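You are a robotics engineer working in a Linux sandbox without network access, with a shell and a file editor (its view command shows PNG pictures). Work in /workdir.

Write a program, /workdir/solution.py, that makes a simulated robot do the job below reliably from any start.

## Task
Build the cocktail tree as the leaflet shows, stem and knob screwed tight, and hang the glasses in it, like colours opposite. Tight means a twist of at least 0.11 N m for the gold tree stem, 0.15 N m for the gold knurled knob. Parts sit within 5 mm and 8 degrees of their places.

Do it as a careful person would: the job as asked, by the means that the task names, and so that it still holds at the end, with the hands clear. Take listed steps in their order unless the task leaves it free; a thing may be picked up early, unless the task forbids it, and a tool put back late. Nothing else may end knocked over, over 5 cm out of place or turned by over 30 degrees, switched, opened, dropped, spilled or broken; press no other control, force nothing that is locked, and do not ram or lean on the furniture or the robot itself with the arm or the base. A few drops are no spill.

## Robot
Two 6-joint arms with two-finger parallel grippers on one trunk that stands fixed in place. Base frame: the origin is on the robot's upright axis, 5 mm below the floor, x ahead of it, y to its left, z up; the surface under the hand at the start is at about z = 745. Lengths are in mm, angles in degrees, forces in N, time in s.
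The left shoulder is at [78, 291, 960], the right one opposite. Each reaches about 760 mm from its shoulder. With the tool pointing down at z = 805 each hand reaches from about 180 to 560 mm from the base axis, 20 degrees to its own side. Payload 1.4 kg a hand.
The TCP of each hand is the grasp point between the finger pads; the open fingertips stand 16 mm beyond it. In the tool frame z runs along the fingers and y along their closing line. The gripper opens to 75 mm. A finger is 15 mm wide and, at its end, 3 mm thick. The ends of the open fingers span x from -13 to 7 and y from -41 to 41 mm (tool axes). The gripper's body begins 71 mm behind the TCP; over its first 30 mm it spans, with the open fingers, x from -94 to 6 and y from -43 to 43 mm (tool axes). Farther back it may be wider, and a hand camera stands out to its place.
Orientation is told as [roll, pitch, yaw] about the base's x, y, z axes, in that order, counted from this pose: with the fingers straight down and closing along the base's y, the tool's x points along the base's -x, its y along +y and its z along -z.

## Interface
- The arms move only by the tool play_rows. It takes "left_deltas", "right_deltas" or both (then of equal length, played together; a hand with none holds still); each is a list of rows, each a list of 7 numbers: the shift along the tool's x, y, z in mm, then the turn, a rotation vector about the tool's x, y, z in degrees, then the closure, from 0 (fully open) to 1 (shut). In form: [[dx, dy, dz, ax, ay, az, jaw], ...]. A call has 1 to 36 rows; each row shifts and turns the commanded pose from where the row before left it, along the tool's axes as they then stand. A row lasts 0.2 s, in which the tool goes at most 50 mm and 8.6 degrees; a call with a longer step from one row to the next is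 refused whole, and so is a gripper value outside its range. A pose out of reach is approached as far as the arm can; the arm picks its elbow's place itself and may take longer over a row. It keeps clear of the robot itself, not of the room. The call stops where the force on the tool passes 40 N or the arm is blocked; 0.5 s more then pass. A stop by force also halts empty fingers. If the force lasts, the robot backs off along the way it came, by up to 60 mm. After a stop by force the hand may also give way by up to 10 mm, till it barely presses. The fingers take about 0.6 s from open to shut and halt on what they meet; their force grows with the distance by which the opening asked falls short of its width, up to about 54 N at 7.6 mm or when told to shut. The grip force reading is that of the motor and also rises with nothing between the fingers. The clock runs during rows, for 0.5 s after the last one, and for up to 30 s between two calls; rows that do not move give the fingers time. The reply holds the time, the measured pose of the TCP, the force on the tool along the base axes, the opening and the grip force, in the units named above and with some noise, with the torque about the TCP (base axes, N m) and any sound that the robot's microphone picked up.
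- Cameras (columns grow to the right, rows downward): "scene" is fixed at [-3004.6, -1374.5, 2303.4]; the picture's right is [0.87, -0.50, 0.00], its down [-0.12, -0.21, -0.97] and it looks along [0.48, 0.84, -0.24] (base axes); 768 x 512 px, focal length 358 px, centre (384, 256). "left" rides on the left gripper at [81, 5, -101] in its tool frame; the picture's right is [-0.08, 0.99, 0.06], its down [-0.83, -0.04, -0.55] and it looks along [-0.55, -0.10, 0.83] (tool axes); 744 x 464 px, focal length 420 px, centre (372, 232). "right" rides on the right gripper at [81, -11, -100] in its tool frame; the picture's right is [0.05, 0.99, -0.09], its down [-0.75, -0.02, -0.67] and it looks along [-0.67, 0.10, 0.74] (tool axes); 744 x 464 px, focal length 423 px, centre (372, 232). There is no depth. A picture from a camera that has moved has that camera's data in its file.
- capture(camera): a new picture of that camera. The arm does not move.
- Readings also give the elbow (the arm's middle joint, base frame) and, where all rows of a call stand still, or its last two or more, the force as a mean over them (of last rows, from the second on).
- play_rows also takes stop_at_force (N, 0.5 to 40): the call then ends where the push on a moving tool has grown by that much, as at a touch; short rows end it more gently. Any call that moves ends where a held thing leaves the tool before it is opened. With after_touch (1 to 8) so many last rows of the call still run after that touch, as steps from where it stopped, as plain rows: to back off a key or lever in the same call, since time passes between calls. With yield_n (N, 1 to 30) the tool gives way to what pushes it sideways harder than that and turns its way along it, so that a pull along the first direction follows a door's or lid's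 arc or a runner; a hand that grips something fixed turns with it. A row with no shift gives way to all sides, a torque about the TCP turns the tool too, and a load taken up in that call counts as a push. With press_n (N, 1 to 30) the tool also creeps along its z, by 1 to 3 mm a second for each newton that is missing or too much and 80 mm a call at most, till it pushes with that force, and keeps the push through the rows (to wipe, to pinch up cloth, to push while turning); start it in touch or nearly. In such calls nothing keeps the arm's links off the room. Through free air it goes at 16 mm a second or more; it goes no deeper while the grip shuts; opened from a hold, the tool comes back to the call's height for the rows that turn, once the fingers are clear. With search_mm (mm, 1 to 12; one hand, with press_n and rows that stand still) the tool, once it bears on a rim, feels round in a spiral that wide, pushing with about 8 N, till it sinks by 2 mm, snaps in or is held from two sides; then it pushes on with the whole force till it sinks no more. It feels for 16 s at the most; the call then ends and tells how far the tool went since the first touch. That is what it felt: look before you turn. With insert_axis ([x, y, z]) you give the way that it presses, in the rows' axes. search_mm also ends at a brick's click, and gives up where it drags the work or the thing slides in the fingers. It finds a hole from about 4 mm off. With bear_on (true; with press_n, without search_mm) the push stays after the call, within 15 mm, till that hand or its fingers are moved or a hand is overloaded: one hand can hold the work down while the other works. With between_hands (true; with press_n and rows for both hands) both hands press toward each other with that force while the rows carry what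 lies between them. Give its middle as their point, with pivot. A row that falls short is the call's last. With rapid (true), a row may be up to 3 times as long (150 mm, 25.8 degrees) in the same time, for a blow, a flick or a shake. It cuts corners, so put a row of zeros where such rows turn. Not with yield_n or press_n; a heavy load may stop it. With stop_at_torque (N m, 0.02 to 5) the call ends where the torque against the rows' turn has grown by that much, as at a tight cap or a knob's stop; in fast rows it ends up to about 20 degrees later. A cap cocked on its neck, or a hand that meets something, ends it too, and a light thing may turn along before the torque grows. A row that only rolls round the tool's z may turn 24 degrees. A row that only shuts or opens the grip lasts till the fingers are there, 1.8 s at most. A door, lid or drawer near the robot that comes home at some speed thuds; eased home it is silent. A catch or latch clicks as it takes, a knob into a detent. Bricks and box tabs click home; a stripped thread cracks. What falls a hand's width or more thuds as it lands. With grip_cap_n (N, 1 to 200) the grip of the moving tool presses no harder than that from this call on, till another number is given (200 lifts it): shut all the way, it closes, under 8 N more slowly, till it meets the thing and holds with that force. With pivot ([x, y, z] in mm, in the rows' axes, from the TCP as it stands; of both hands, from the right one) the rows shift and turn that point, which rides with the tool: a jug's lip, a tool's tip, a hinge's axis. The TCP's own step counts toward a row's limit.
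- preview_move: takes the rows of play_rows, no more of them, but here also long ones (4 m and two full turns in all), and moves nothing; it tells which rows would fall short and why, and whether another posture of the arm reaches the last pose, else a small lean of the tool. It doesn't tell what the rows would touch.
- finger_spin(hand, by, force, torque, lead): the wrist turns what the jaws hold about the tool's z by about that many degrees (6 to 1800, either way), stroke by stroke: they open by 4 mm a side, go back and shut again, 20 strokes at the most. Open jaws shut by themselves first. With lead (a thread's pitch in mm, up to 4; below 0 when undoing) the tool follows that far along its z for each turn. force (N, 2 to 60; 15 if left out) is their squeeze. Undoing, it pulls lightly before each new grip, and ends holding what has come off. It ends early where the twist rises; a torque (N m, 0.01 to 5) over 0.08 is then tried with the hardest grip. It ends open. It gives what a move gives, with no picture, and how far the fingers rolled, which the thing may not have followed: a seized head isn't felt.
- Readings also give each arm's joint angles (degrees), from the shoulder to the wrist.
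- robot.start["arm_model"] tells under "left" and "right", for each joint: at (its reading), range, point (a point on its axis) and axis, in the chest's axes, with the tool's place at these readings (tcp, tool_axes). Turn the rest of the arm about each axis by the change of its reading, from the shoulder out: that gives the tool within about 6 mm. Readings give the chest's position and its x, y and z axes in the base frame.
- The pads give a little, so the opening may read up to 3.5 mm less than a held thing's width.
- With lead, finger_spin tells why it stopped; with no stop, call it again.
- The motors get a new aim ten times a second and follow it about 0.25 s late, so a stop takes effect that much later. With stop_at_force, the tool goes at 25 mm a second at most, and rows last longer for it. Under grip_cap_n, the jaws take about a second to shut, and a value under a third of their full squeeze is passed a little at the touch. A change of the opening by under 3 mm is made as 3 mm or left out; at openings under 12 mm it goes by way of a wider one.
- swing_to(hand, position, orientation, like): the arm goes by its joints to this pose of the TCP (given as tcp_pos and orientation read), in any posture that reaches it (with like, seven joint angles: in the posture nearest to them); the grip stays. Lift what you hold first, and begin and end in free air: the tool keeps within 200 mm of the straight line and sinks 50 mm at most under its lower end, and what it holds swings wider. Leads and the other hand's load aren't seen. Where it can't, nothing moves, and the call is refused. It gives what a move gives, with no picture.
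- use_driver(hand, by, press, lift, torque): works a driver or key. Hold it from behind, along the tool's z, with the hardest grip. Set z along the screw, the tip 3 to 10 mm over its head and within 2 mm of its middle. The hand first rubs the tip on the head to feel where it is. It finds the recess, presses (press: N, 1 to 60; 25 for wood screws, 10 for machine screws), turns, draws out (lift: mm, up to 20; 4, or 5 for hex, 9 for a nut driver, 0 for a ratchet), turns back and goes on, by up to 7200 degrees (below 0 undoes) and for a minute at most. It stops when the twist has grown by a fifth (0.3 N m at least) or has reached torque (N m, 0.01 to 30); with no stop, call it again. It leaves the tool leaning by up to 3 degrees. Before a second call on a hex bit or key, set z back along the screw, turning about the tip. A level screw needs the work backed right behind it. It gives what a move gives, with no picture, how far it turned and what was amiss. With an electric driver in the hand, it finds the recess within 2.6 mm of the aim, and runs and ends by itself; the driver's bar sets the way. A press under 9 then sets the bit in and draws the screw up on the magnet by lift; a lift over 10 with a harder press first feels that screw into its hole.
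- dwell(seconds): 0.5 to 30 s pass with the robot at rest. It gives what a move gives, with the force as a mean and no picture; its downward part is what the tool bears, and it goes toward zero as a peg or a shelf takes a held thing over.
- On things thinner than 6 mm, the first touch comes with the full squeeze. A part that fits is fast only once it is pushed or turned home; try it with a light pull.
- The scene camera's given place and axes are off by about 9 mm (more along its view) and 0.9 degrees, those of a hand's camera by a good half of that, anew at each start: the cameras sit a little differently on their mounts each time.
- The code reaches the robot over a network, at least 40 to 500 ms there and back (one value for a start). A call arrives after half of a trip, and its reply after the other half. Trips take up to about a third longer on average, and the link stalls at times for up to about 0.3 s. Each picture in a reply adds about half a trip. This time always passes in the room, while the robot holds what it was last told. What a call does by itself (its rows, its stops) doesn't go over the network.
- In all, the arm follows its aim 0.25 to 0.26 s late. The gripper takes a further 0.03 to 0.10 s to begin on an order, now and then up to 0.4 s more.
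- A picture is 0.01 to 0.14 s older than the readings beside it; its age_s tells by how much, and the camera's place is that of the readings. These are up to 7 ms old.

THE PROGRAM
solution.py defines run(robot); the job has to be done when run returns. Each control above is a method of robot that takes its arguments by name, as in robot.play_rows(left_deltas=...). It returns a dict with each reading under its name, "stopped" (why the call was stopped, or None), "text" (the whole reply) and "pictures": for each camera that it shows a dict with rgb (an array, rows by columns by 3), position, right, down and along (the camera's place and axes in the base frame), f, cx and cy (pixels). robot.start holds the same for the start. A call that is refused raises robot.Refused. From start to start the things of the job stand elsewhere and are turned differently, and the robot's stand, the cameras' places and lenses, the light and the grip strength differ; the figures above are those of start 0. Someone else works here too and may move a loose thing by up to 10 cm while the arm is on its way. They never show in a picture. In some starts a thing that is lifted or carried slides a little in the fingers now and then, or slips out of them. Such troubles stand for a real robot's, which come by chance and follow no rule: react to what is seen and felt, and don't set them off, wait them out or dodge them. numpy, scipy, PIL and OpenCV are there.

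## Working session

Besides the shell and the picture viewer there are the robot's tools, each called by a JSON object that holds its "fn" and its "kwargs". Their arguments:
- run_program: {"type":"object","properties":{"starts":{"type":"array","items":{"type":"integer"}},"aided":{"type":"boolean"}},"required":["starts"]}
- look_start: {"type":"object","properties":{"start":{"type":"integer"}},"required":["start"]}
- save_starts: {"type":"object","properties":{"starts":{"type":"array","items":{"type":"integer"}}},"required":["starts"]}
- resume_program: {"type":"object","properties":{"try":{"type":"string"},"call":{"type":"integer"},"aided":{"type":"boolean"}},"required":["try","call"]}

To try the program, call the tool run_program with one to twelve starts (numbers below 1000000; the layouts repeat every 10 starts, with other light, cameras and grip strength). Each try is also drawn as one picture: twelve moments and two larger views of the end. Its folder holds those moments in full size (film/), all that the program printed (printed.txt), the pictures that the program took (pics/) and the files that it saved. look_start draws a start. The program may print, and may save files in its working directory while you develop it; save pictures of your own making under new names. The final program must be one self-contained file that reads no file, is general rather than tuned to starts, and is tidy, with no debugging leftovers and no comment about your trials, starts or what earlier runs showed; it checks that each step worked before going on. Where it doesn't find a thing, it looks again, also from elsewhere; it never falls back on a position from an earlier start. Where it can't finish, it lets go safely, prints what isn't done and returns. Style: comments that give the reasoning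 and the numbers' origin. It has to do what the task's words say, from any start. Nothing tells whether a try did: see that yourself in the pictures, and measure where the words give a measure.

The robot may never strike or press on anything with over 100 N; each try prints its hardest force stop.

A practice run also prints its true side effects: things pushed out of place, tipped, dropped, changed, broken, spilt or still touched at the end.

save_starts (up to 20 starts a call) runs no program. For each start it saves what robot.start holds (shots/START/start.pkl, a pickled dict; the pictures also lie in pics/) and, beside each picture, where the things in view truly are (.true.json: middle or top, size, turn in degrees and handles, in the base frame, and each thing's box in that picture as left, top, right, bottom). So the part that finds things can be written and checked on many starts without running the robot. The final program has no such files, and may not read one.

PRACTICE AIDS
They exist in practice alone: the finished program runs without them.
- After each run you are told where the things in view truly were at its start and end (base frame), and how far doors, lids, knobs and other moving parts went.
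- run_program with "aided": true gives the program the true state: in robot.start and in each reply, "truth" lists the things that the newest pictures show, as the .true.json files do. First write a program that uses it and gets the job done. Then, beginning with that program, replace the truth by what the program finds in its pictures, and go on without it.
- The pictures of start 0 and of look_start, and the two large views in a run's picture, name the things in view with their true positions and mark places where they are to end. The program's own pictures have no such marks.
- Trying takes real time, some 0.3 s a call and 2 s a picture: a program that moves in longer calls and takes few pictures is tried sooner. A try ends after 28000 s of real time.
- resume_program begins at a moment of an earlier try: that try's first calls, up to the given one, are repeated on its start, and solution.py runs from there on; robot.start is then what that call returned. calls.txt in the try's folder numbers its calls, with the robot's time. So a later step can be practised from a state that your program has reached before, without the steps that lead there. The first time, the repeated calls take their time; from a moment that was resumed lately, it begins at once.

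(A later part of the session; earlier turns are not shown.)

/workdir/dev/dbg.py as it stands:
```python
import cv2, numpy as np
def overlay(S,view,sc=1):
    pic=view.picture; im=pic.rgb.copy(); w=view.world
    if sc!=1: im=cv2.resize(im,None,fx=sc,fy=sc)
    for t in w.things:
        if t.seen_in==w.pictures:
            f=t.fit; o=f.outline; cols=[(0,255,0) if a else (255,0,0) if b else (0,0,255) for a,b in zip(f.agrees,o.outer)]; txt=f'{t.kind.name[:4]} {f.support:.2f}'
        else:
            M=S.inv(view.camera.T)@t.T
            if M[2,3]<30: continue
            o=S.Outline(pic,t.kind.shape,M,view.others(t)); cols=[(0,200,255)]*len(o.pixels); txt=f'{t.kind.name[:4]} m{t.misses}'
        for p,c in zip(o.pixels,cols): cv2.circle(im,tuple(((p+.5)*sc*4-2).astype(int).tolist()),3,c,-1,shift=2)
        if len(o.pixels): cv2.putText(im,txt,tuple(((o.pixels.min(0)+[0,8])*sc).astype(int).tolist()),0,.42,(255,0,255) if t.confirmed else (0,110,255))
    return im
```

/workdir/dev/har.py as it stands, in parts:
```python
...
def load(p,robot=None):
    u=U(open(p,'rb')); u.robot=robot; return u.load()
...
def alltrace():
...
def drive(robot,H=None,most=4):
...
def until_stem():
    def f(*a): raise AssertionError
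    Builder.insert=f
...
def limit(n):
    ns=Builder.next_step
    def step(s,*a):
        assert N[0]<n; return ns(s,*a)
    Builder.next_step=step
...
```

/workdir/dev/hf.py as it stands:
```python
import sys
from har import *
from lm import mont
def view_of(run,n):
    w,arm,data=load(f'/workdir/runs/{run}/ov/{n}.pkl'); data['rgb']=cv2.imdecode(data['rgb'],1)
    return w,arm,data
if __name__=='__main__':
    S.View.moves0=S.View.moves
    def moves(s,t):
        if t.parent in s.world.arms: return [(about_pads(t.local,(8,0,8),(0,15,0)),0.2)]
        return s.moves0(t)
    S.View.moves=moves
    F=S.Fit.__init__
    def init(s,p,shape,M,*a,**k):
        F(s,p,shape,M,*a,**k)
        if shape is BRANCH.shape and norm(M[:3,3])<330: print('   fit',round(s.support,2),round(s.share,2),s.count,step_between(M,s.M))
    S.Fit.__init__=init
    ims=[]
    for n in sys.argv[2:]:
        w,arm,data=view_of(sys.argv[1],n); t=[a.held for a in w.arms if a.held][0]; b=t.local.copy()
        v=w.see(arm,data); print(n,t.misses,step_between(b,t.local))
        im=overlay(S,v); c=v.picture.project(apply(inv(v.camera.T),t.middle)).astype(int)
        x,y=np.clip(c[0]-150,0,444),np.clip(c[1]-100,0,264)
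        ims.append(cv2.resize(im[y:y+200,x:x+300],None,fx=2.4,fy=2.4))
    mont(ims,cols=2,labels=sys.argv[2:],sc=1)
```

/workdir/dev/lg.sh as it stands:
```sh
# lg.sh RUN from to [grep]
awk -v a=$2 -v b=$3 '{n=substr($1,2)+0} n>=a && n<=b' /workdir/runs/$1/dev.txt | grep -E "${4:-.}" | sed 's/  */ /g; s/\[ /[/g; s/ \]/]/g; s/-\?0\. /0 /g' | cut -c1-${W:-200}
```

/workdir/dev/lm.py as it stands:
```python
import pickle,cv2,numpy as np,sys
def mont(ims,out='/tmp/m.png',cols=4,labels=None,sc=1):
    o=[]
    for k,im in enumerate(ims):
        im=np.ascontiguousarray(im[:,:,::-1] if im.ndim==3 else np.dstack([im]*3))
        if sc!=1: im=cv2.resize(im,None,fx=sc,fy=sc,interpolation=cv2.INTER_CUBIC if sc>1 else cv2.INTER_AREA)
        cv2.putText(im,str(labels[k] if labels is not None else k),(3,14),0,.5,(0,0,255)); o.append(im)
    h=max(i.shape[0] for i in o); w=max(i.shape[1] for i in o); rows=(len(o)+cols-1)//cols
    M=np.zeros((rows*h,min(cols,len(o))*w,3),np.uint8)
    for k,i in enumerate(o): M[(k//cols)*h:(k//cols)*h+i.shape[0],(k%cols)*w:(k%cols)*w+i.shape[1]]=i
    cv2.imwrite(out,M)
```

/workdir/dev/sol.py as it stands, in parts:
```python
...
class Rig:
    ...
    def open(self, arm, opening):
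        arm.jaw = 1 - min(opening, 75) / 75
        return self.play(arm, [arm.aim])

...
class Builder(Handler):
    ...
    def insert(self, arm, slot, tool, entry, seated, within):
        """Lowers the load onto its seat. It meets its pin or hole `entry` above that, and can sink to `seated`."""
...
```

{"fn": "run_program", "kwargs": {"starts": [204,205,206,207], "aided": false}}

```text
start 204: the program ran to its end; ended at 1113 s after 695 calls; force stops 0; side effects: none; picture: runs/058_start204/film.png
truly, at the start (base frame, mm): marble tree foot middle [468.0, 159.0, 764.0], turned -112.0 degrees; walnut hub middle [324.0, 8.0, 757.0], turned -167.0 degrees; gold tree branch middle [451.0, 584.0, 765.0], turned -71.0 degrees; purple cordial glass middle [583.0, -149.0, 781.0], turned -51.0 degrees; gold tree branch middle [494.0, 488.0, 765.0], turned -12.0 degrees; pink cordial glass middle [563.0, -51.0, 781.0], turned 7.0 degrees; gold tree branch middle [323.0, 338.0, 749.0], turned 74.0 degrees; purple cordial glass middle [233.0, -165.0, 781.0], turned 84.0 degrees; gold tree branch middle [494.0, 425.0, 760.0], turned -176.0 degrees; pink cordial glass middle [376.0, -277.0, 781.0], turned 95.0 degrees; gold tree stem middle [605.0, 273.0, 763.0], turned 94.0 degrees; gold knurled knob middle [468.0, 31.0, 755.0], turned -38.0 degrees; beech branch rest middle [455.0, 462.0, 756.0], turned -102.0 degrees
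truly, at the end (base frame, mm): marble tree foot middle [468.0, 159.0, 764.0], turned -112.0 degrees; walnut hub middle [468.0, 159.0, 907.0], turned -64.0 degrees; gold tree branch middle [438.0, 222.0, 915.0], turned 116.0 degrees; purple cordial glass middle [424.0, 250.0, 940.0], turned -84.0 degrees; gold tree branch middle [406.0, 129.0, 915.0], turned -154.0 degrees; pink cordial glass middle [378.0, 117.0, 940.0], turned 32.0 degrees; gold tree branch middle [531.0, 190.0, 915.0], turned 26.0 degrees; purple cordial glass middle [513.0, 69.0, 940.0], turned -85.0 degrees; gold tree branch middle [499.0, 97.0, 915.0], turned -64.0 degrees; pink cordial glass middle [560.0, 204.0, 940.0], turned 114.0 degrees; gold tree stem middle [468.0, 159.0, 852.0], turned 153.0 degrees; gold knurled knob middle [468.0, 159.0, 942.0], turned 81.0 degrees; beech branch rest middle [454.0, 462.0, 756.0], turned -102.0 degrees
The tree is built and the glasses hang in it.

start 205: the program ran to its end; ended at 1473 s after 886 calls; force stops 0; side effects: none; picture: runs/058_start205/film.png
truly, at the start (base frame, mm): marble tree foot middle [560.0, 167.0, 764.0], turned 57.0 degrees; walnut hub middle [762.0, -199.0, 756.0], turned -116.0 degrees; gold tree branch middle [436.0, 346.0, 748.0], turned -79.0 degrees; purple cordial glass middle [474.0, -169.0, 780.0], turned 148.0 degrees; gold tree branch middle [577.0, 593.0, 748.0], turned -2.0 degrees; pink cordial glass middle [593.0, -183.0, 780.0], turned -149.0 degrees; gold tree branch middle [733.0, 369.0, 748.0], turned 22.0 degrees; purple cordial glass middle [519.0, -43.0, 780.0], turned -118.0 degrees; gold tree branch middle [774.0, 213.0, 748.0], turned 103.0 degrees; pink cordial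 glass middle [739.0, -332.0, 780.0], turned 149.0 degrees; gold tree stem middle [450.0, -300.0, 762.0], turned 144.0 degrees; gold knurled knob middle [744.0, 22.0, 755.0], turned -180.0 degrees; wooden muddler middle [511.0, -695.0, 806.0], turned -75.0 degrees; beech branch rest middle [573.0, 416.0, 755.0], turned -103.0 degrees
truly, at the end (base frame, mm): marble tree foot middle [450.0, 174.0, 764.0], turned 69.0 degrees; walnut hub middle [450.0, 174.0, 907.0], turned -153.0 degrees; gold tree branch middle [512.0, 205.0, 915.0], turned 27.0 degrees; purple cordial glass middle [540.0, 220.0, 940.0], turned 128.0 degrees; gold tree branch middle [388.0, 142.0, 915.0], turned -153.0 degrees; pink cordial glass middle [496.0, 85.0, 940.0], turned -106.0 degrees; gold tree branch middle [481.0, 112.0, 915.0], turned -63.0 degrees; purple cordial glass middle [361.0, 129.0, 940.0], turned -78.0 degrees; gold tree branch middle [418.0, 236.0, 915.0], turned 117.0 degrees; pink cordial glass middle [404.0, 264.0, 940.0], turned 179.0 degrees; gold tree stem middle [450.0, 174.0, 852.0], turned -10.0 degrees; gold knurled knob middle [450.0, 174.0, 942.0], turned 136.0 degrees
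The tree is built and the glasses hang in it.

start 206: the program ran to its end; ended at 2224 s after 1454 calls; force stops 0; side effects: none; picture: runs/058_start206/film.png
truly, at the start (base frame, mm): marble tree foot middle [493.0, -29.0, 760.0], turned -70.0 degrees; walnut hub middle [321.0, -246.0, 752.0], turned -5.0 degrees; gold tree branch middle [365.0, 289.0, 758.0], turned -81.0 degrees; purple cordial glass middle [405.0, -407.0, 776.0], turned -23.0 degrees; gold tree branch middle [495.0, 424.0, 744.0], turned -135.0 degrees; pink cordial glass middle [616.0, -246.0, 776.0], turned -58.0 degrees; gold tree branch middle [567.0, 177.0, 744.0], turned 129.0 degrees; purple cordial glass middle [511.0, -233.0, 776.0], turned 163.0 degrees; gold tree branch middle [252.0, 193.0, 744.0], turned 180.0 degrees; pink cordial glass middle [497.0, -419.0, 776.0], turned -35.0 degrees; gold tree stem middle [302.0, -20.0, 758.0], turned 118.0 degrees; gold knurled knob middle [297.0, -152.0, 751.0], turned -67.0 degrees; beech branch rest middle [411.0, 233.0, 751.0], turned -105.0 degrees
truly, at the end (base frame, mm): marble tree foot middle [491.0, -47.0, 760.0], turned -67.0 degrees; walnut hub middle [491.0, -47.0, 902.0], turned 75.0 degrees; gold tree branch middle [365.0, 289.0, 758.0], turned -81.0 degrees; purple cordial glass middle [405.0, -407.0, 776.0], turned -23.0 degrees; pink cordial glass middle [616.0, -246.0, 776.0], turned -58.0 degrees; purple cordial glass middle [522.0, -319.0, 776.0], turned -136.0 degrees; gold tree branch middle [252.0, 193.0, 744.0], turned 180.0 degrees; pink cordial glass middle [497.0, -419.0, 776.0], turned -35.0 degrees; gold tree stem middle [491.0, -47.0, 847.0], turned 175.0 degrees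; gold knurled knob middle [374.0, -567.0, 762.0], turned -60.0 degrees; beech branch rest middle [411.0, 233.0, 751.0], turned -105.0 degrees
Setback: the stem is not where it was.
Not done: 1 x knob not in the tree; 4 x branch not in the tree; 4 x glass not in the tree.

start 207: the program ran to its end; ended at 1361 s after 798 calls; force stops 0; side effects: none; picture: runs/058_start207/film.png
truly, at the start (base frame, mm): marble tree foot middle [544.0, 5.0, 762.0], turned -92.0 degrees; walnut hub middle [361.0, 21.0, 755.0], turned 5.0 degrees; gold tree branch middle [666.0, 444.0, 747.0], turned -1.0 degrees; purple cordial glass middle [466.0, -155.0, 779.0], turned 98.0 degrees; gold tree branch middle [338.0, 186.0, 747.0], turned -117.0 degrees; pink cordial glass middle [612.0, -177.0, 779.0], turned -82.0 degrees; gold tree branch middle [605.0, 212.0, 747.0], turned 9.0 degrees; purple cordial glass middle [352.0, -173.0, 779.0], turned -48.0 degrees; gold tree branch middle [389.0, 371.0, 747.0], turned 126.0 degrees; pink cordial glass middle [413.0, -387.0, 779.0], turned -43.0 degrees; gold tree stem middle [494.0, -246.0, 760.0], turned 55.0 degrees; gold knurled knob middle [352.0, -80.0, 753.0], turned -158.0 degrees; beech branch rest middle [509.0, 359.0, 754.0], turned -101.0 degrees
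truly, at the end (base frame, mm): marble tree foot middle [395.0, 106.0, 762.0], turned -110.0 degrees; walnut hub middle [395.0, 106.0, 905.0], turned 15.0 degrees; gold tree branch middle [327.0, 88.0, 913.0], turned -165.0 degrees; purple cordial glass middle [298.0, 81.0, 938.0], turned -43.0 degrees; gold tree branch middle [412.0, 39.0, 913.0], turned -75.0 degrees; pink cordial glass middle [370.0, 204.0, 938.0], turned -113.0 degrees; gold tree branch middle [377.0, 173.0, 913.0], turned 105.0 degrees; purple cordial glass middle [493.0, 132.0, 938.0], turned 40.0 degrees; gold tree branch middle [462.0, 124.0, 913.0], turned 15.0 degrees; pink cordial glass middle [421.0, 10.0, 938.0], turned -79.0 degrees; gold knurled knob middle [395.0, 106.0, 940.0], turned 66.0 degrees
Setback: the left arm was stopped on its way: stopped in row 4 (left hand): the held thing left the tool; the commanded pose is now the measured one.
Setback: the left arm was stopped on its way: stopped in row 6 (left hand): the held thing left the tool; the commanded pose is now the measured one.
The tree is built and the glasses hang in it.
```

```bash
cd /workdir/runs/058_start206; ls; wc -l calls.txt; ls pics | wc -l; sed -n '1400,1410p' calls.txt | cut -c1-260; cat ../../dev/fp.py; cat ../../dev/pp.py
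```

```text
calls.txt
film
film.png
pics
printed.txt
solution.py
1454 calls.txt
716
1400 2142.8 s play_rows
1401 2142.9 s capture
1402 2144.2 s play_rows
1403 2145.5 s play_rows
1404 2147.2 s play_rows
1405 2148.7 s play_rows
1406 2148.9 s capture
1407 2150.4 s play_rows
1408 2150.6 s capture
1409 2152.1 s play_rows
1410 2153.0 s play_rows
"""fp.py RUN n...: full pictures, half size"""
import sys,glob,cv2,numpy as np,os
ims=[]; sc=float(os.environ.get('SC',.55)); C=int(os.environ.get('C',3))
for n in sys.argv[2:]:
    f=glob.glob(f'/workdir/runs/{sys.argv[1]}/pics/{int(n):03d}_*.png')[0]; im=cv2.resize(cv2.imread(f),None,fx=sc,fy=sc,interpolation=cv2.INTER_AREA); cv2.putText(im,os.path.basename(f)[:-4],(2,14),0,.5,(0,0,255),1); ims.append(im)
while len(ims)%C: ims.append(ims[0]*0)
cv2.imwrite('/tmp/m.png',np.vstack([np.hstack(ims[i:i+C]) for i in range(0,len(ims),C)]))
"""pp.py RUN x y z from to [max]: pictures of a run that show a point, cropped round it"""
import sys,glob,json,os,cv2,numpy as np
run=sys.argv[1]; p=np.array(list(map(float,sys.argv[2:5]))); a,b=int(sys.argv[5]),int(sys.argv[6]); most=int(sys.argv[7]) if len(sys.argv)>7 else 12
fs=sorted(glob.glob(f'/workdir/runs/{run}/pics/*.json'),key=lambda f:int(os.path.basename(f).split('_')[0]))
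ims=[]
for f in fs:
    n=int(os.path.basename(f).split('_')[0])
    if not a<=n<=b or 'scene' in f or 'true' in f: continue
    d=json.load(open(f)); v=p-np.array(d['position']); c=np.array([v@d['right'],v@d['down'],v@d['along']])
    if c[2]<30: continue
    u=c[:2]/c[2]*d['f']+[d['cx'],d['cy']]
    if not(0<u[0]<744 and 0<u[1]<464): continue
    im=cv2.imread(f[:-5]+'.png'); x,y=int(np.clip(u[0]-150,0,444)),int(np.clip(u[1]-110,0,244))
    im=im[y:y+220,x:x+300].copy(); cv2.putText(im,os.path.basename(f)[:-5],(2,14),0,.5,(0,0,255),1); ims.append(im)
print(len(ims)); ims=ims[:most]
while len(ims)%4: ims.append(ims[0]*0)
cv2.imwrite('/tmp/m.png',np.vstack([np.hstack(ims[i:i+4]) for i in range(0,len(ims),4)]))
```

```bash
cd /workdir/dev; ls ../runs/058_start206/pics | grep png | sort -n | awk '{printf "%s ", $0}' | sed 's/.png//g; s/_left/L/g; s/_right/R/g' | cut -c1-2200
```

```text
000L 000R 000_scene 005L 010R 013R 015R 018R 020R 025L 032L 036L 043L 049R 072R 076R 083R 086R 092R 097R 104R 106R 112R 115R 124R 126R 131R 136L 138L 142L 145L 150L 152L 158L 163R 170R 176L 177R 178L 180R 181L 193R 194L 196R 197L 209R 210L 319R 325R 327R 335R 338L 339R 340L 347R 348L 353R 354L 358R 360R 367R 370R 375R 377R 379R 386R 388R 394R 397R 399R 406R 408R 414R 416R 418R 426R 428R 433R 435R 437R 443R 445R 452R 454R 456R 463R 465R 472R 474R 476R 483R 485R 491R 493R 496R 504R 506R 512R 514R 516R 526R 528R 533R 535R 537R 542R 544R 550R 553R 555R 565R 567R 572R 574R 576R 583R 586R 592R 594R 596R 604R 606R 611R 613R 616R 622R 624R 630R 632R 634R 642R 644R 650R 653R 655R 664R 666R 672R 674R 676R 683R 685R 691R 693R 695R 701R 703R 709R 711R 713R 719R 721R 728R 730R 732R 738R 740R 747R 749R 751R 760R 763R 771R 773R 775R 782R 784R 790R 792R 794R 800R 802R 809R 811R 813R 822R 824R 830R 832R 834R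 840R 842R 848R 851R 853R 861R 863R 868R 870R 872R 877R 879R 886R 888R 890R 897R 899R 905R 907R 909R 917R 919R 926R 928R 930R 938R 940R 948R 950R 952R 958R 960R 966R 968R 970R 979R 981R 986R 988R 990R 997R 999R 1005R 1007R 1009R 1015R 1017R 1023R 1025R 1027R 1033R 1035R 1041R 1043R 1046R 1054R 1056R 1063R 1065R 1067R 1072R 1074R 1080R 1082R 1084R 1093R 1095R 1101R 1104R 1106R 1114R 1116R 1122R 1124R 1126R 1135R 1137R 1142R 1144R 1146R 1154R 1156R 1162R 1165R 1167R 1173R 1175R 1181R 1183R 1185R 1191R 1193R 1198R 1200R 1202R 1210R 1212R 1218R 1220R 1223R 1228R 1230R 1236R 1238R 1240R 1248R 1250R 1256R 1258R 1260R 1268R 1270R 1276R 1278R 1280R 1288R 1290R 1295R 1297R 1299R 1306R 1308R 1314R 1316R 1318R 1323R 1325R 1331R 1333R 1335R 1343R 1345R 1351R 1353R 1356R 1361R 1363R 1369R 1371R 1373R 1380R 1382R 1388R 1390R 1392R 1399R 1401R 1407R 1409R 1411R 1417R 1419R 1425R 1427R 1430R 1438R 1440R 1447R 1449R 1451R 1456R 1458R 1466R 1468R 1470R 1475R 1477R 1483R 1485R 1487R 1492R 1494R 1502R 1505R 1507R 1514R 1516R 1522R 
```

```bash
cd /workdir/dev; SC=.45 C=4 python3 fp.py 058_start206 358 360 367 370 375 377 379 386 388 394 397 399; python3 - <<'E'
import json,glob,os,numpy as np
np.set_printoptions(precision=2,suppress=True)
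fs=sorted(glob.glob('/workdir/runs/058_start206/pics/*right.json'),key=lambda f:int(os.path.basename(f).split('_')[0]))
for f in fs:
    n=int(os.path.basename(f).split('_')[0])
    if 355<n<480: d=json.load(open(f)); print(n,np.round(d['position']),np.array(d['along']))
E
```

```text
358 [ 180. -502.  988.] [ 0.66 -0.22 -0.72]
360 [ 282. -547.  950.] [ 0.15  0.   -0.99]
367 [ 257. -546.  931.] [ 0.13  0.01 -0.99]
370 [ 383. -554.  937.] [-0.09 -0.11 -0.99]
375 [ 369. -569.  933.] [-0.08 -0.1  -0.99]
377 [ 380. -430. 1047.] [ 0.02 -0.69 -0.73]
379 [ 367. -569.  951.] [-0.11 -0.1  -0.99]
386 [ 387. -559.  930.] [-0.11 -0.08 -0.99]
388 [ 386. -560.  932.] [-0.11 -0.07 -0.99]
394 [ 369. -570.  930.] [-0.11 -0.07 -0.99]
397 [ 307. -665.  986.] [ 0.34  0.6  -0.72]
399 [ 363. -571.  951.] [-0.08 -0.11 -0.99]
406 [ 379. -556.  931.] [-0.09 -0.09 -0.99]
408 [ 386. -562.  932.] [-0.12 -0.06 -0.99]
414 [ 370. -573.  933.] [-0.11 -0.05 -0.99]
416 [ 325. -423.  957.] [ 0.3  -0.77 -0.57]
418 [ 294. -444.  867.] [ 0.48 -0.79 -0.39]
426 [ 301. -464.  847.] [ 0.47 -0.79 -0.4 ]
428 [ 249. -546.  856.] [ 0.88 -0.23 -0.41]
433 [ 235. -542.  852.] [ 0.89 -0.23 -0.41]
435 [ 264. -604.  989.] [ 0.65  0.24 -0.72]
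437 [ 364. -570.  952.] [-0.08 -0.13 -0.99]
443 [ 381. -554.  931.] [-0.08 -0.11 -0.99]
445 [ 386. -560.  933.] [-0.12 -0.08 -0.99]
452 [ 368. -571.  932.] [-0.11 -0.07 -0.99]
454 [ 307. -664.  987.] [ 0.34  0.6  -0.73]
456 [ 327. -426.  863.] [ 0.26 -0.88 -0.39]
463 [ 332. -448.  847.] [ 0.25 -0.88 -0.39]
465 [ 279. -486.  853.] [ 0.65 -0.63 -0.42]
472 [ 268. -479.  851.] [ 0.66 -0.63 -0.4 ]
474 [ 260. -565.  990.] [ 0.69  0.   -0.72]
476 [ 366. -569.  954.] [-0.07 -0.13 -0.99]
```

View /tmp/m.png

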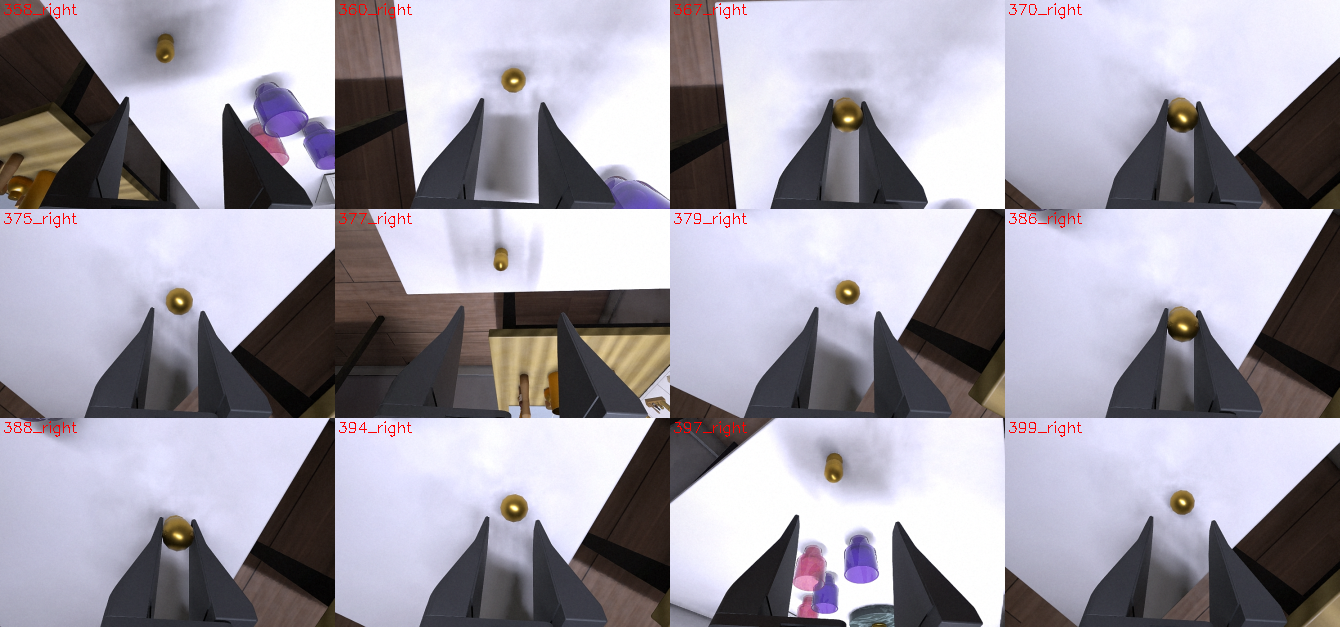

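```bash
cd /workdir/dev; cat > /workdir/solution.py <<'E'
import sys; sys.path.insert(0,'/workdir/dev')
from har import *
alltrace()
def run(robot):
    until_stem(); limit(300); drive(robot,most=7)
E
```

```text
(no output)
```

{"fn": "run_program", "kwargs": {"starts": [206], "aided": true}}

```text
start 206: the program ran to its end; ended at 323 s after 172 calls; force stops 0; side effects: ct stem is still touched; picture: runs/059_start206/film.png
truly, at the start (base frame, mm): marble tree foot middle [493.0, -29.0, 760.0], turned -70.0 degrees; walnut hub middle [321.0, -246.0, 752.0], turned -5.0 degrees; gold tree branch middle [365.0, 289.0, 758.0], turned -81.0 degrees; purple cordial glass middle [405.0, -407.0, 776.0], turned -23.0 degrees; gold tree branch middle [495.0, 424.0, 744.0], turned -135.0 degrees; pink cordial glass middle [616.0, -246.0, 776.0], turned -58.0 degrees; gold tree branch middle [567.0, 177.0, 744.0], turned 129.0 degrees; purple cordial glass middle [511.0, -233.0, 776.0], turned 163.0 degrees; gold tree branch middle [252.0, 193.0, 744.0], turned 180.0 degrees; pink cordial glass middle [497.0, -419.0, 776.0], turned -35.0 degrees; gold tree stem middle [302.0, -20.0, 758.0], turned 118.0 degrees; gold knurled knob middle [297.0, -152.0, 751.0], turned -67.0 degrees; beech branch rest middle [411.0, 233.0, 751.0], turned -105.0 degrees
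truly, at the end (base frame, mm): marble tree foot middle [423.0, -116.0, 760.0], turned -69.0 degrees; walnut hub middle [403.0, -519.0, 752.0], turned 179.0 degrees; gold tree branch middle [365.0, 289.0, 758.0], turned -81.0 degrees; purple cordial glass middle [405.0, -407.0, 776.0], turned -23.0 degrees; gold tree branch middle [495.0, 424.0, 744.0], turned -135.0 degrees; pink cordial glass middle [616.0, -246.0, 776.0], turned -58.0 degrees; gold tree branch middle [567.0, 177.0, 744.0], turned 129.0 degrees; purple cordial glass middle [523.0, -320.0, 776.0], turned -121.0 degrees; gold tree branch middle [252.0, 193.0, 744.0], turned 180.0 degrees; pink cordial glass middle [497.0, -419.0, 776.0], turned -35.0 degrees; gold tree stem middle [263.0, 59.0, 838.0], turned 120.0 degrees; gold knurled knob middle [284.0, -557.0, 762.0], turned -165.0 degrees; beech branch rest middle [411.0, 233.0, 751.0], turned -105.0 degrees
115 Setback: the stem is not where it was.
122 Setback: the stem is not where it was.
129 Setback: the stem is not where it was.
138 Setback: the stem is not where it was.
145 Setback: the stem is not where it was.
[172] END 0 pics 48 cpu 42
```

```bash
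cd /workdir/dev; W=200 bash lg.sh 059_start206 0 175 '>>|##|PIC' | cut -c1-220
```

```text
[0 0] PIC 1 l 2.0s 4 NEW rest[411.5 239.9 750.6]; NEW bran[365. 294.3 756.]; NEW bran[493. 433.2 743.9]; NEW bran[261. 217.2 770.]
[0 0] PIC 2 r 1.7s 5 NEW pink[621.1 -251.7 775.2]; NEW pink[497.7 -424.5 775.2]; NEW purp[514.5 -237.8 775.2]; NEW purp[404.7 -410.5 775.2]; NEW knob[300.5 -151.5 749.3]
[4 10] PIC 3 l 2.7s 8 rest[-3.6 -1.8 0.1 -0.2 0 -0.7] s1.00/0.89; pink[-3.7 4.9 0 0 0 -0.] unseen; purp[-4. 3.2 0 0 0 0.] s1.00/0.17; knob[-5.3 0.1 0 0 0 0.8] s0.93/0.93; NEW foot[492.1 -28. 760.]; NE
[8 21] PIC 4 r 0.4s 11 bran[2.9 -2.6 0 0 0 -0.7] unseen; pink[-5.7 -0.2 0 0 0 0.] s0.90/0.46; pink[-5.3 1.1 0 0 0 0.] s0.97/0.81; purp[-4.8 0.5 0.1 0.1 0 -0.] s0.88/0.68; purp[-4.5 1. 0 0 0 0.] s0.97/
[10 24] PIC 5 r 0.3s 7 
[12 27] PIC 6 r 0.4s 7 
[12 27] >> look_anew purple glass[401.9 -407.9 777.3]
[14 31] PIC 7 r 0.4s 9 NEW hub[317.4 -246.8 753.2]
[14 31] >> look_anew hub[317.4 -246.8 753.2]
[16 34] PIC 8 r 0.3s 8 
[16 34] >> set_aside stem[297.8 -19.5 757.5]
[16 34] >> fetch stem[297.8 -19.5 757.5] 
[16 34] >> pick left stem[297.8 -19.5 757.5] 
[20 42] PIC 9 l 0.3s 8 
[27 50] PIC 10 l 0.3s 5 HELD stem[1.2 0 0.1 0 0 -0.] s0.88/0.77
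[27 50] >> put_down left stop[360 440 739.][0 0 1.] 
[29 58] PIC 11 l 0.4s 2 HELD stem[0.2 0.1 0 0 0.1 -0.] s0.63/0.54
[34 64] PIC 12 l 0.2s 3 
[34 64] >> draw_foot
[38 78] PIC 13 r 0.2s 3 
[61 108] PIC 14 r 0.7s 6 foot[8.1 9.6 0 0 0 0.] s0.96/0.71
[61 108] >> set_aside hub[317.6 -247.2 753.2]
[61 108] >> fetch hub[317.6 -247.2 753.2] 
[61 108] >> pick right hub[317.6 -247.2 753.2] 
[63 112] PIC 15 r 0.2s 4 
[69 120] PIC 16 r 0.3s 3 HELD hub[-0.6 0 0.4 -0.1 0 -0.] s0.95/0.73
[69 120] >> put_down right stop[400 -520 740.4][0 0 1.] 
[71 127] PIC 17 r 0.2s 1 HELD hub[-0.1 0.1 0.1 -0.1 -0.2 -0.1] s0.99/0.76
[79 136] PIC 18 r 0.2s 1 
[79 136] >> set_aside knob[293.5 -152.1 751.8]
[79 136] >> fetch knob[293.5 -152.1 751.8] 
[79 136] >> pick right knob[293.5 -152.1 751.8] 
[82 146] PIC 19 r 0.2s 2 
[87 152] PIC 20 r 0.2s 2 HELD knob[0.1 0.1 0.5 -0.1 -0.7 0.2] s0.98/0.76
[87 152] >> put_down right stop[280 -560 740.4][0 0 1.] 
[89 160] PIC 21 r 0.3s 6 HELD knob[0.2 -0.2 -0.3 0.1 0.1 -0.2] s0.93/0.72
[94 166] PIC 22 r 0.2s 6 
[94 166] >> set_aside purple glass[508.4 -233.7 777.3]
[94 166] >> fetch purple glass[508.4 -233.7 777.3] 
[94 166] >> pick right purple glass[508.4 -233.7 777.3] 
[96 172] PIC 23 r 0.2s 3 
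[101 180] PIC 24 r 0.2s 2 HELD purp[-2.2 0.3 -1.3 -0.3 -0.2 0.] s0.89/0.72
[101 180] >> put_down right stop[520 -320 740.3][0 0 1.] 
[103 183] PIC 25 r 0.3s 4 HELD purp[-0.1 -0.1 -0.2 0.1 0.1 -0.] s0.85/0.69
[109 190] PIC 26 r 0.2s 5 
[109 190] >> fetch stem[359.7 441.4 818.6] 
[109 190] >> pick left stem[359.7 441.4 818.6] 
[113 200] PIC 27 l 1.2s 3 stem m1
[115 202] PIC 28 l 1.1s 3 stem m2
[115 202] ## TROUBLE the stem is not where it was ['screw:2524', 'fetch:2040', 'pick:1945', 'approach:1934']
[116 207] >> look_anew stem[359.7 441.1 818.7]
[118 212] PIC 29 l 0.2s 2 
[118 212] >> fetch stem[359.8 441.2 818.9] 
[118 212] >> pick left stem[359.8 441.2 818.9] 
[120 218] PIC 30 l 0.8s 1 stem m1
[122 220] PIC 31 l 0.6s 1 stem m2
[122 220] ## TROUBLE the stem is not where it was ['screw:2524', 'fetch:2040', 'pick:1945', 'approach:1934']
[123 224] >> look_anew stem[359.8 441.2 818.9]
[125 226] PIC 32 l 0.1s 1 
[125 226] >> fetch stem[359.8 441.2 818.9] 
[125 226] >> pick left stem[359.8 441.2 818.9] 
[127 233] PIC 33 l 1.3s 1 stem m1
[129 236] PIC 34 l 0.6s 1 stem m2
[129 236] ## TROUBLE the stem is not where it was ['screw:2524', 'fetch:2040', 'pick:1945', 'approach:1934']
[130 239] >> look_anew stem[360 441.3 818.9]
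[132 246] PIC 35 l 0.4s 6 bran m1
[132 246] >> look_anew branch[360.9 291.1 759.6]
[134 250] PIC 36 l 0.3s 8 
[134 250] >> fetch stem[360.2 440.9 818.8] 
[134 250] >> pick left stem[360.2 440.9 818.8] 
[136 256] PIC 37 l 0.7s 4 stem m1; NEW knob[345.1 429.6 759.2]
[138 259] PIC 38 l 1.2s 4 stem m2; GONE knob
[138 259] ## TROUBLE the stem is not where it was ['screw:2524', 'fetch:2040', 'pick:1945', 'approach:1934']
[139 263] >> look_anew stem[360.1 441. 818.9]
[141 266] PIC 39 l 0.7s 8 
[141 266] >> fetch stem[360 441. 818.9] 
[141 266] >> pick left stem[360 441. 818.9] 
[143 273] PIC 40 l 0.8s 3 stem m1
[145 275] PIC 41 l 1.5s 4 stem m2
[145 275] ## TROUBLE the stem is not where it was ['screw:2524', 'fetch:2040', 'pick:1945', 'approach:1934']
[146 280] >> look_anew stem[359.8 441. 818.7]
[148 283] PIC 42 l 0.6s 7 
[148 283] >> fetch stem[359.8 441. 818.6] 
[148 283] >> pick left stem[359.8 441. 818.6] 
[150 288] PIC 43 l 1.2s 5 
[155 294] PIC 44 l 0.4s 5 HELD stem[-0.3 -0.4 -0.4 0.2 -0.1 -0.] s0.94/0.80
[155 294] >> put_down left stop[260 60 740.4][0 0 1.] 
[157 300] PIC 45 l 0.4s 8 HELD stem[-0.1 -0.1 0 0 0 -0.] s0.93/0.86
[163 307] PIC 46 l 0.4s 8 
[163 307] >> pick right stem[259.5 60 818.3] 
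[167 317] PIC 47 r 0.3s 6 
[172 323] PIC 48 r 0.4s 6 HELD stem[0.3 0 -0.1 0 0 -0.] s0.91/0.79
[172 323] ## END 0 pics 48 cpu 42
```

```bash
cd /workdir/dev; cat ov2.py | head -20; cat ms.py; python3 ov2.py 059.206:27 059.206:28 059.206:40 059.206:43
```

```text
"""ov2.py run.start:pic ..."""
import sys,cv2
from lm import mont
a=sys.argv[1:]; n=len(a)
mont([cv2.imread('/workdir/runs/%s/ov/%s.jpg'%tuple(x.replace('.','_start').split(':')))[...,::-1] for x in a],cols=3 if n>4 else 2,labels=a,sc=.66 if n>4 else 1)
"""ms.py run pic...: why are things missed"""
import sys
from har import *
from hf import view_of
C=S.View.convincing
def conv(s,kind,fit,least):
    r=C(s,kind,fit,least)
    if not r:
        o=getattr(fit,'outline',None); m=[]
        if o is not None:
            px=(o.pixels-2.5*o.normal)[o.outer&(o.colour==kind.colour)]
            if len(px):
                m=[round(float(sample(maps[kind.colour],px[None]).mean()),2) for maps in (s.picture.maps,s.picture.may_be)]
                m.append(np.median(sample(s.picture.rgb,px[None])[0],0))
        print('  no',kind.name,round(fit.support,2),fit.count,least,m)
    return r
S.View.convincing=conv
for a in sys.argv[1:]:
    run,n=a.replace('.','_start').split(':'); print(a)
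    w,arm,data=view_of(run,n); print(' white',np.median(arm.whites,0).round(2)*100); w.see(arm,data)
```

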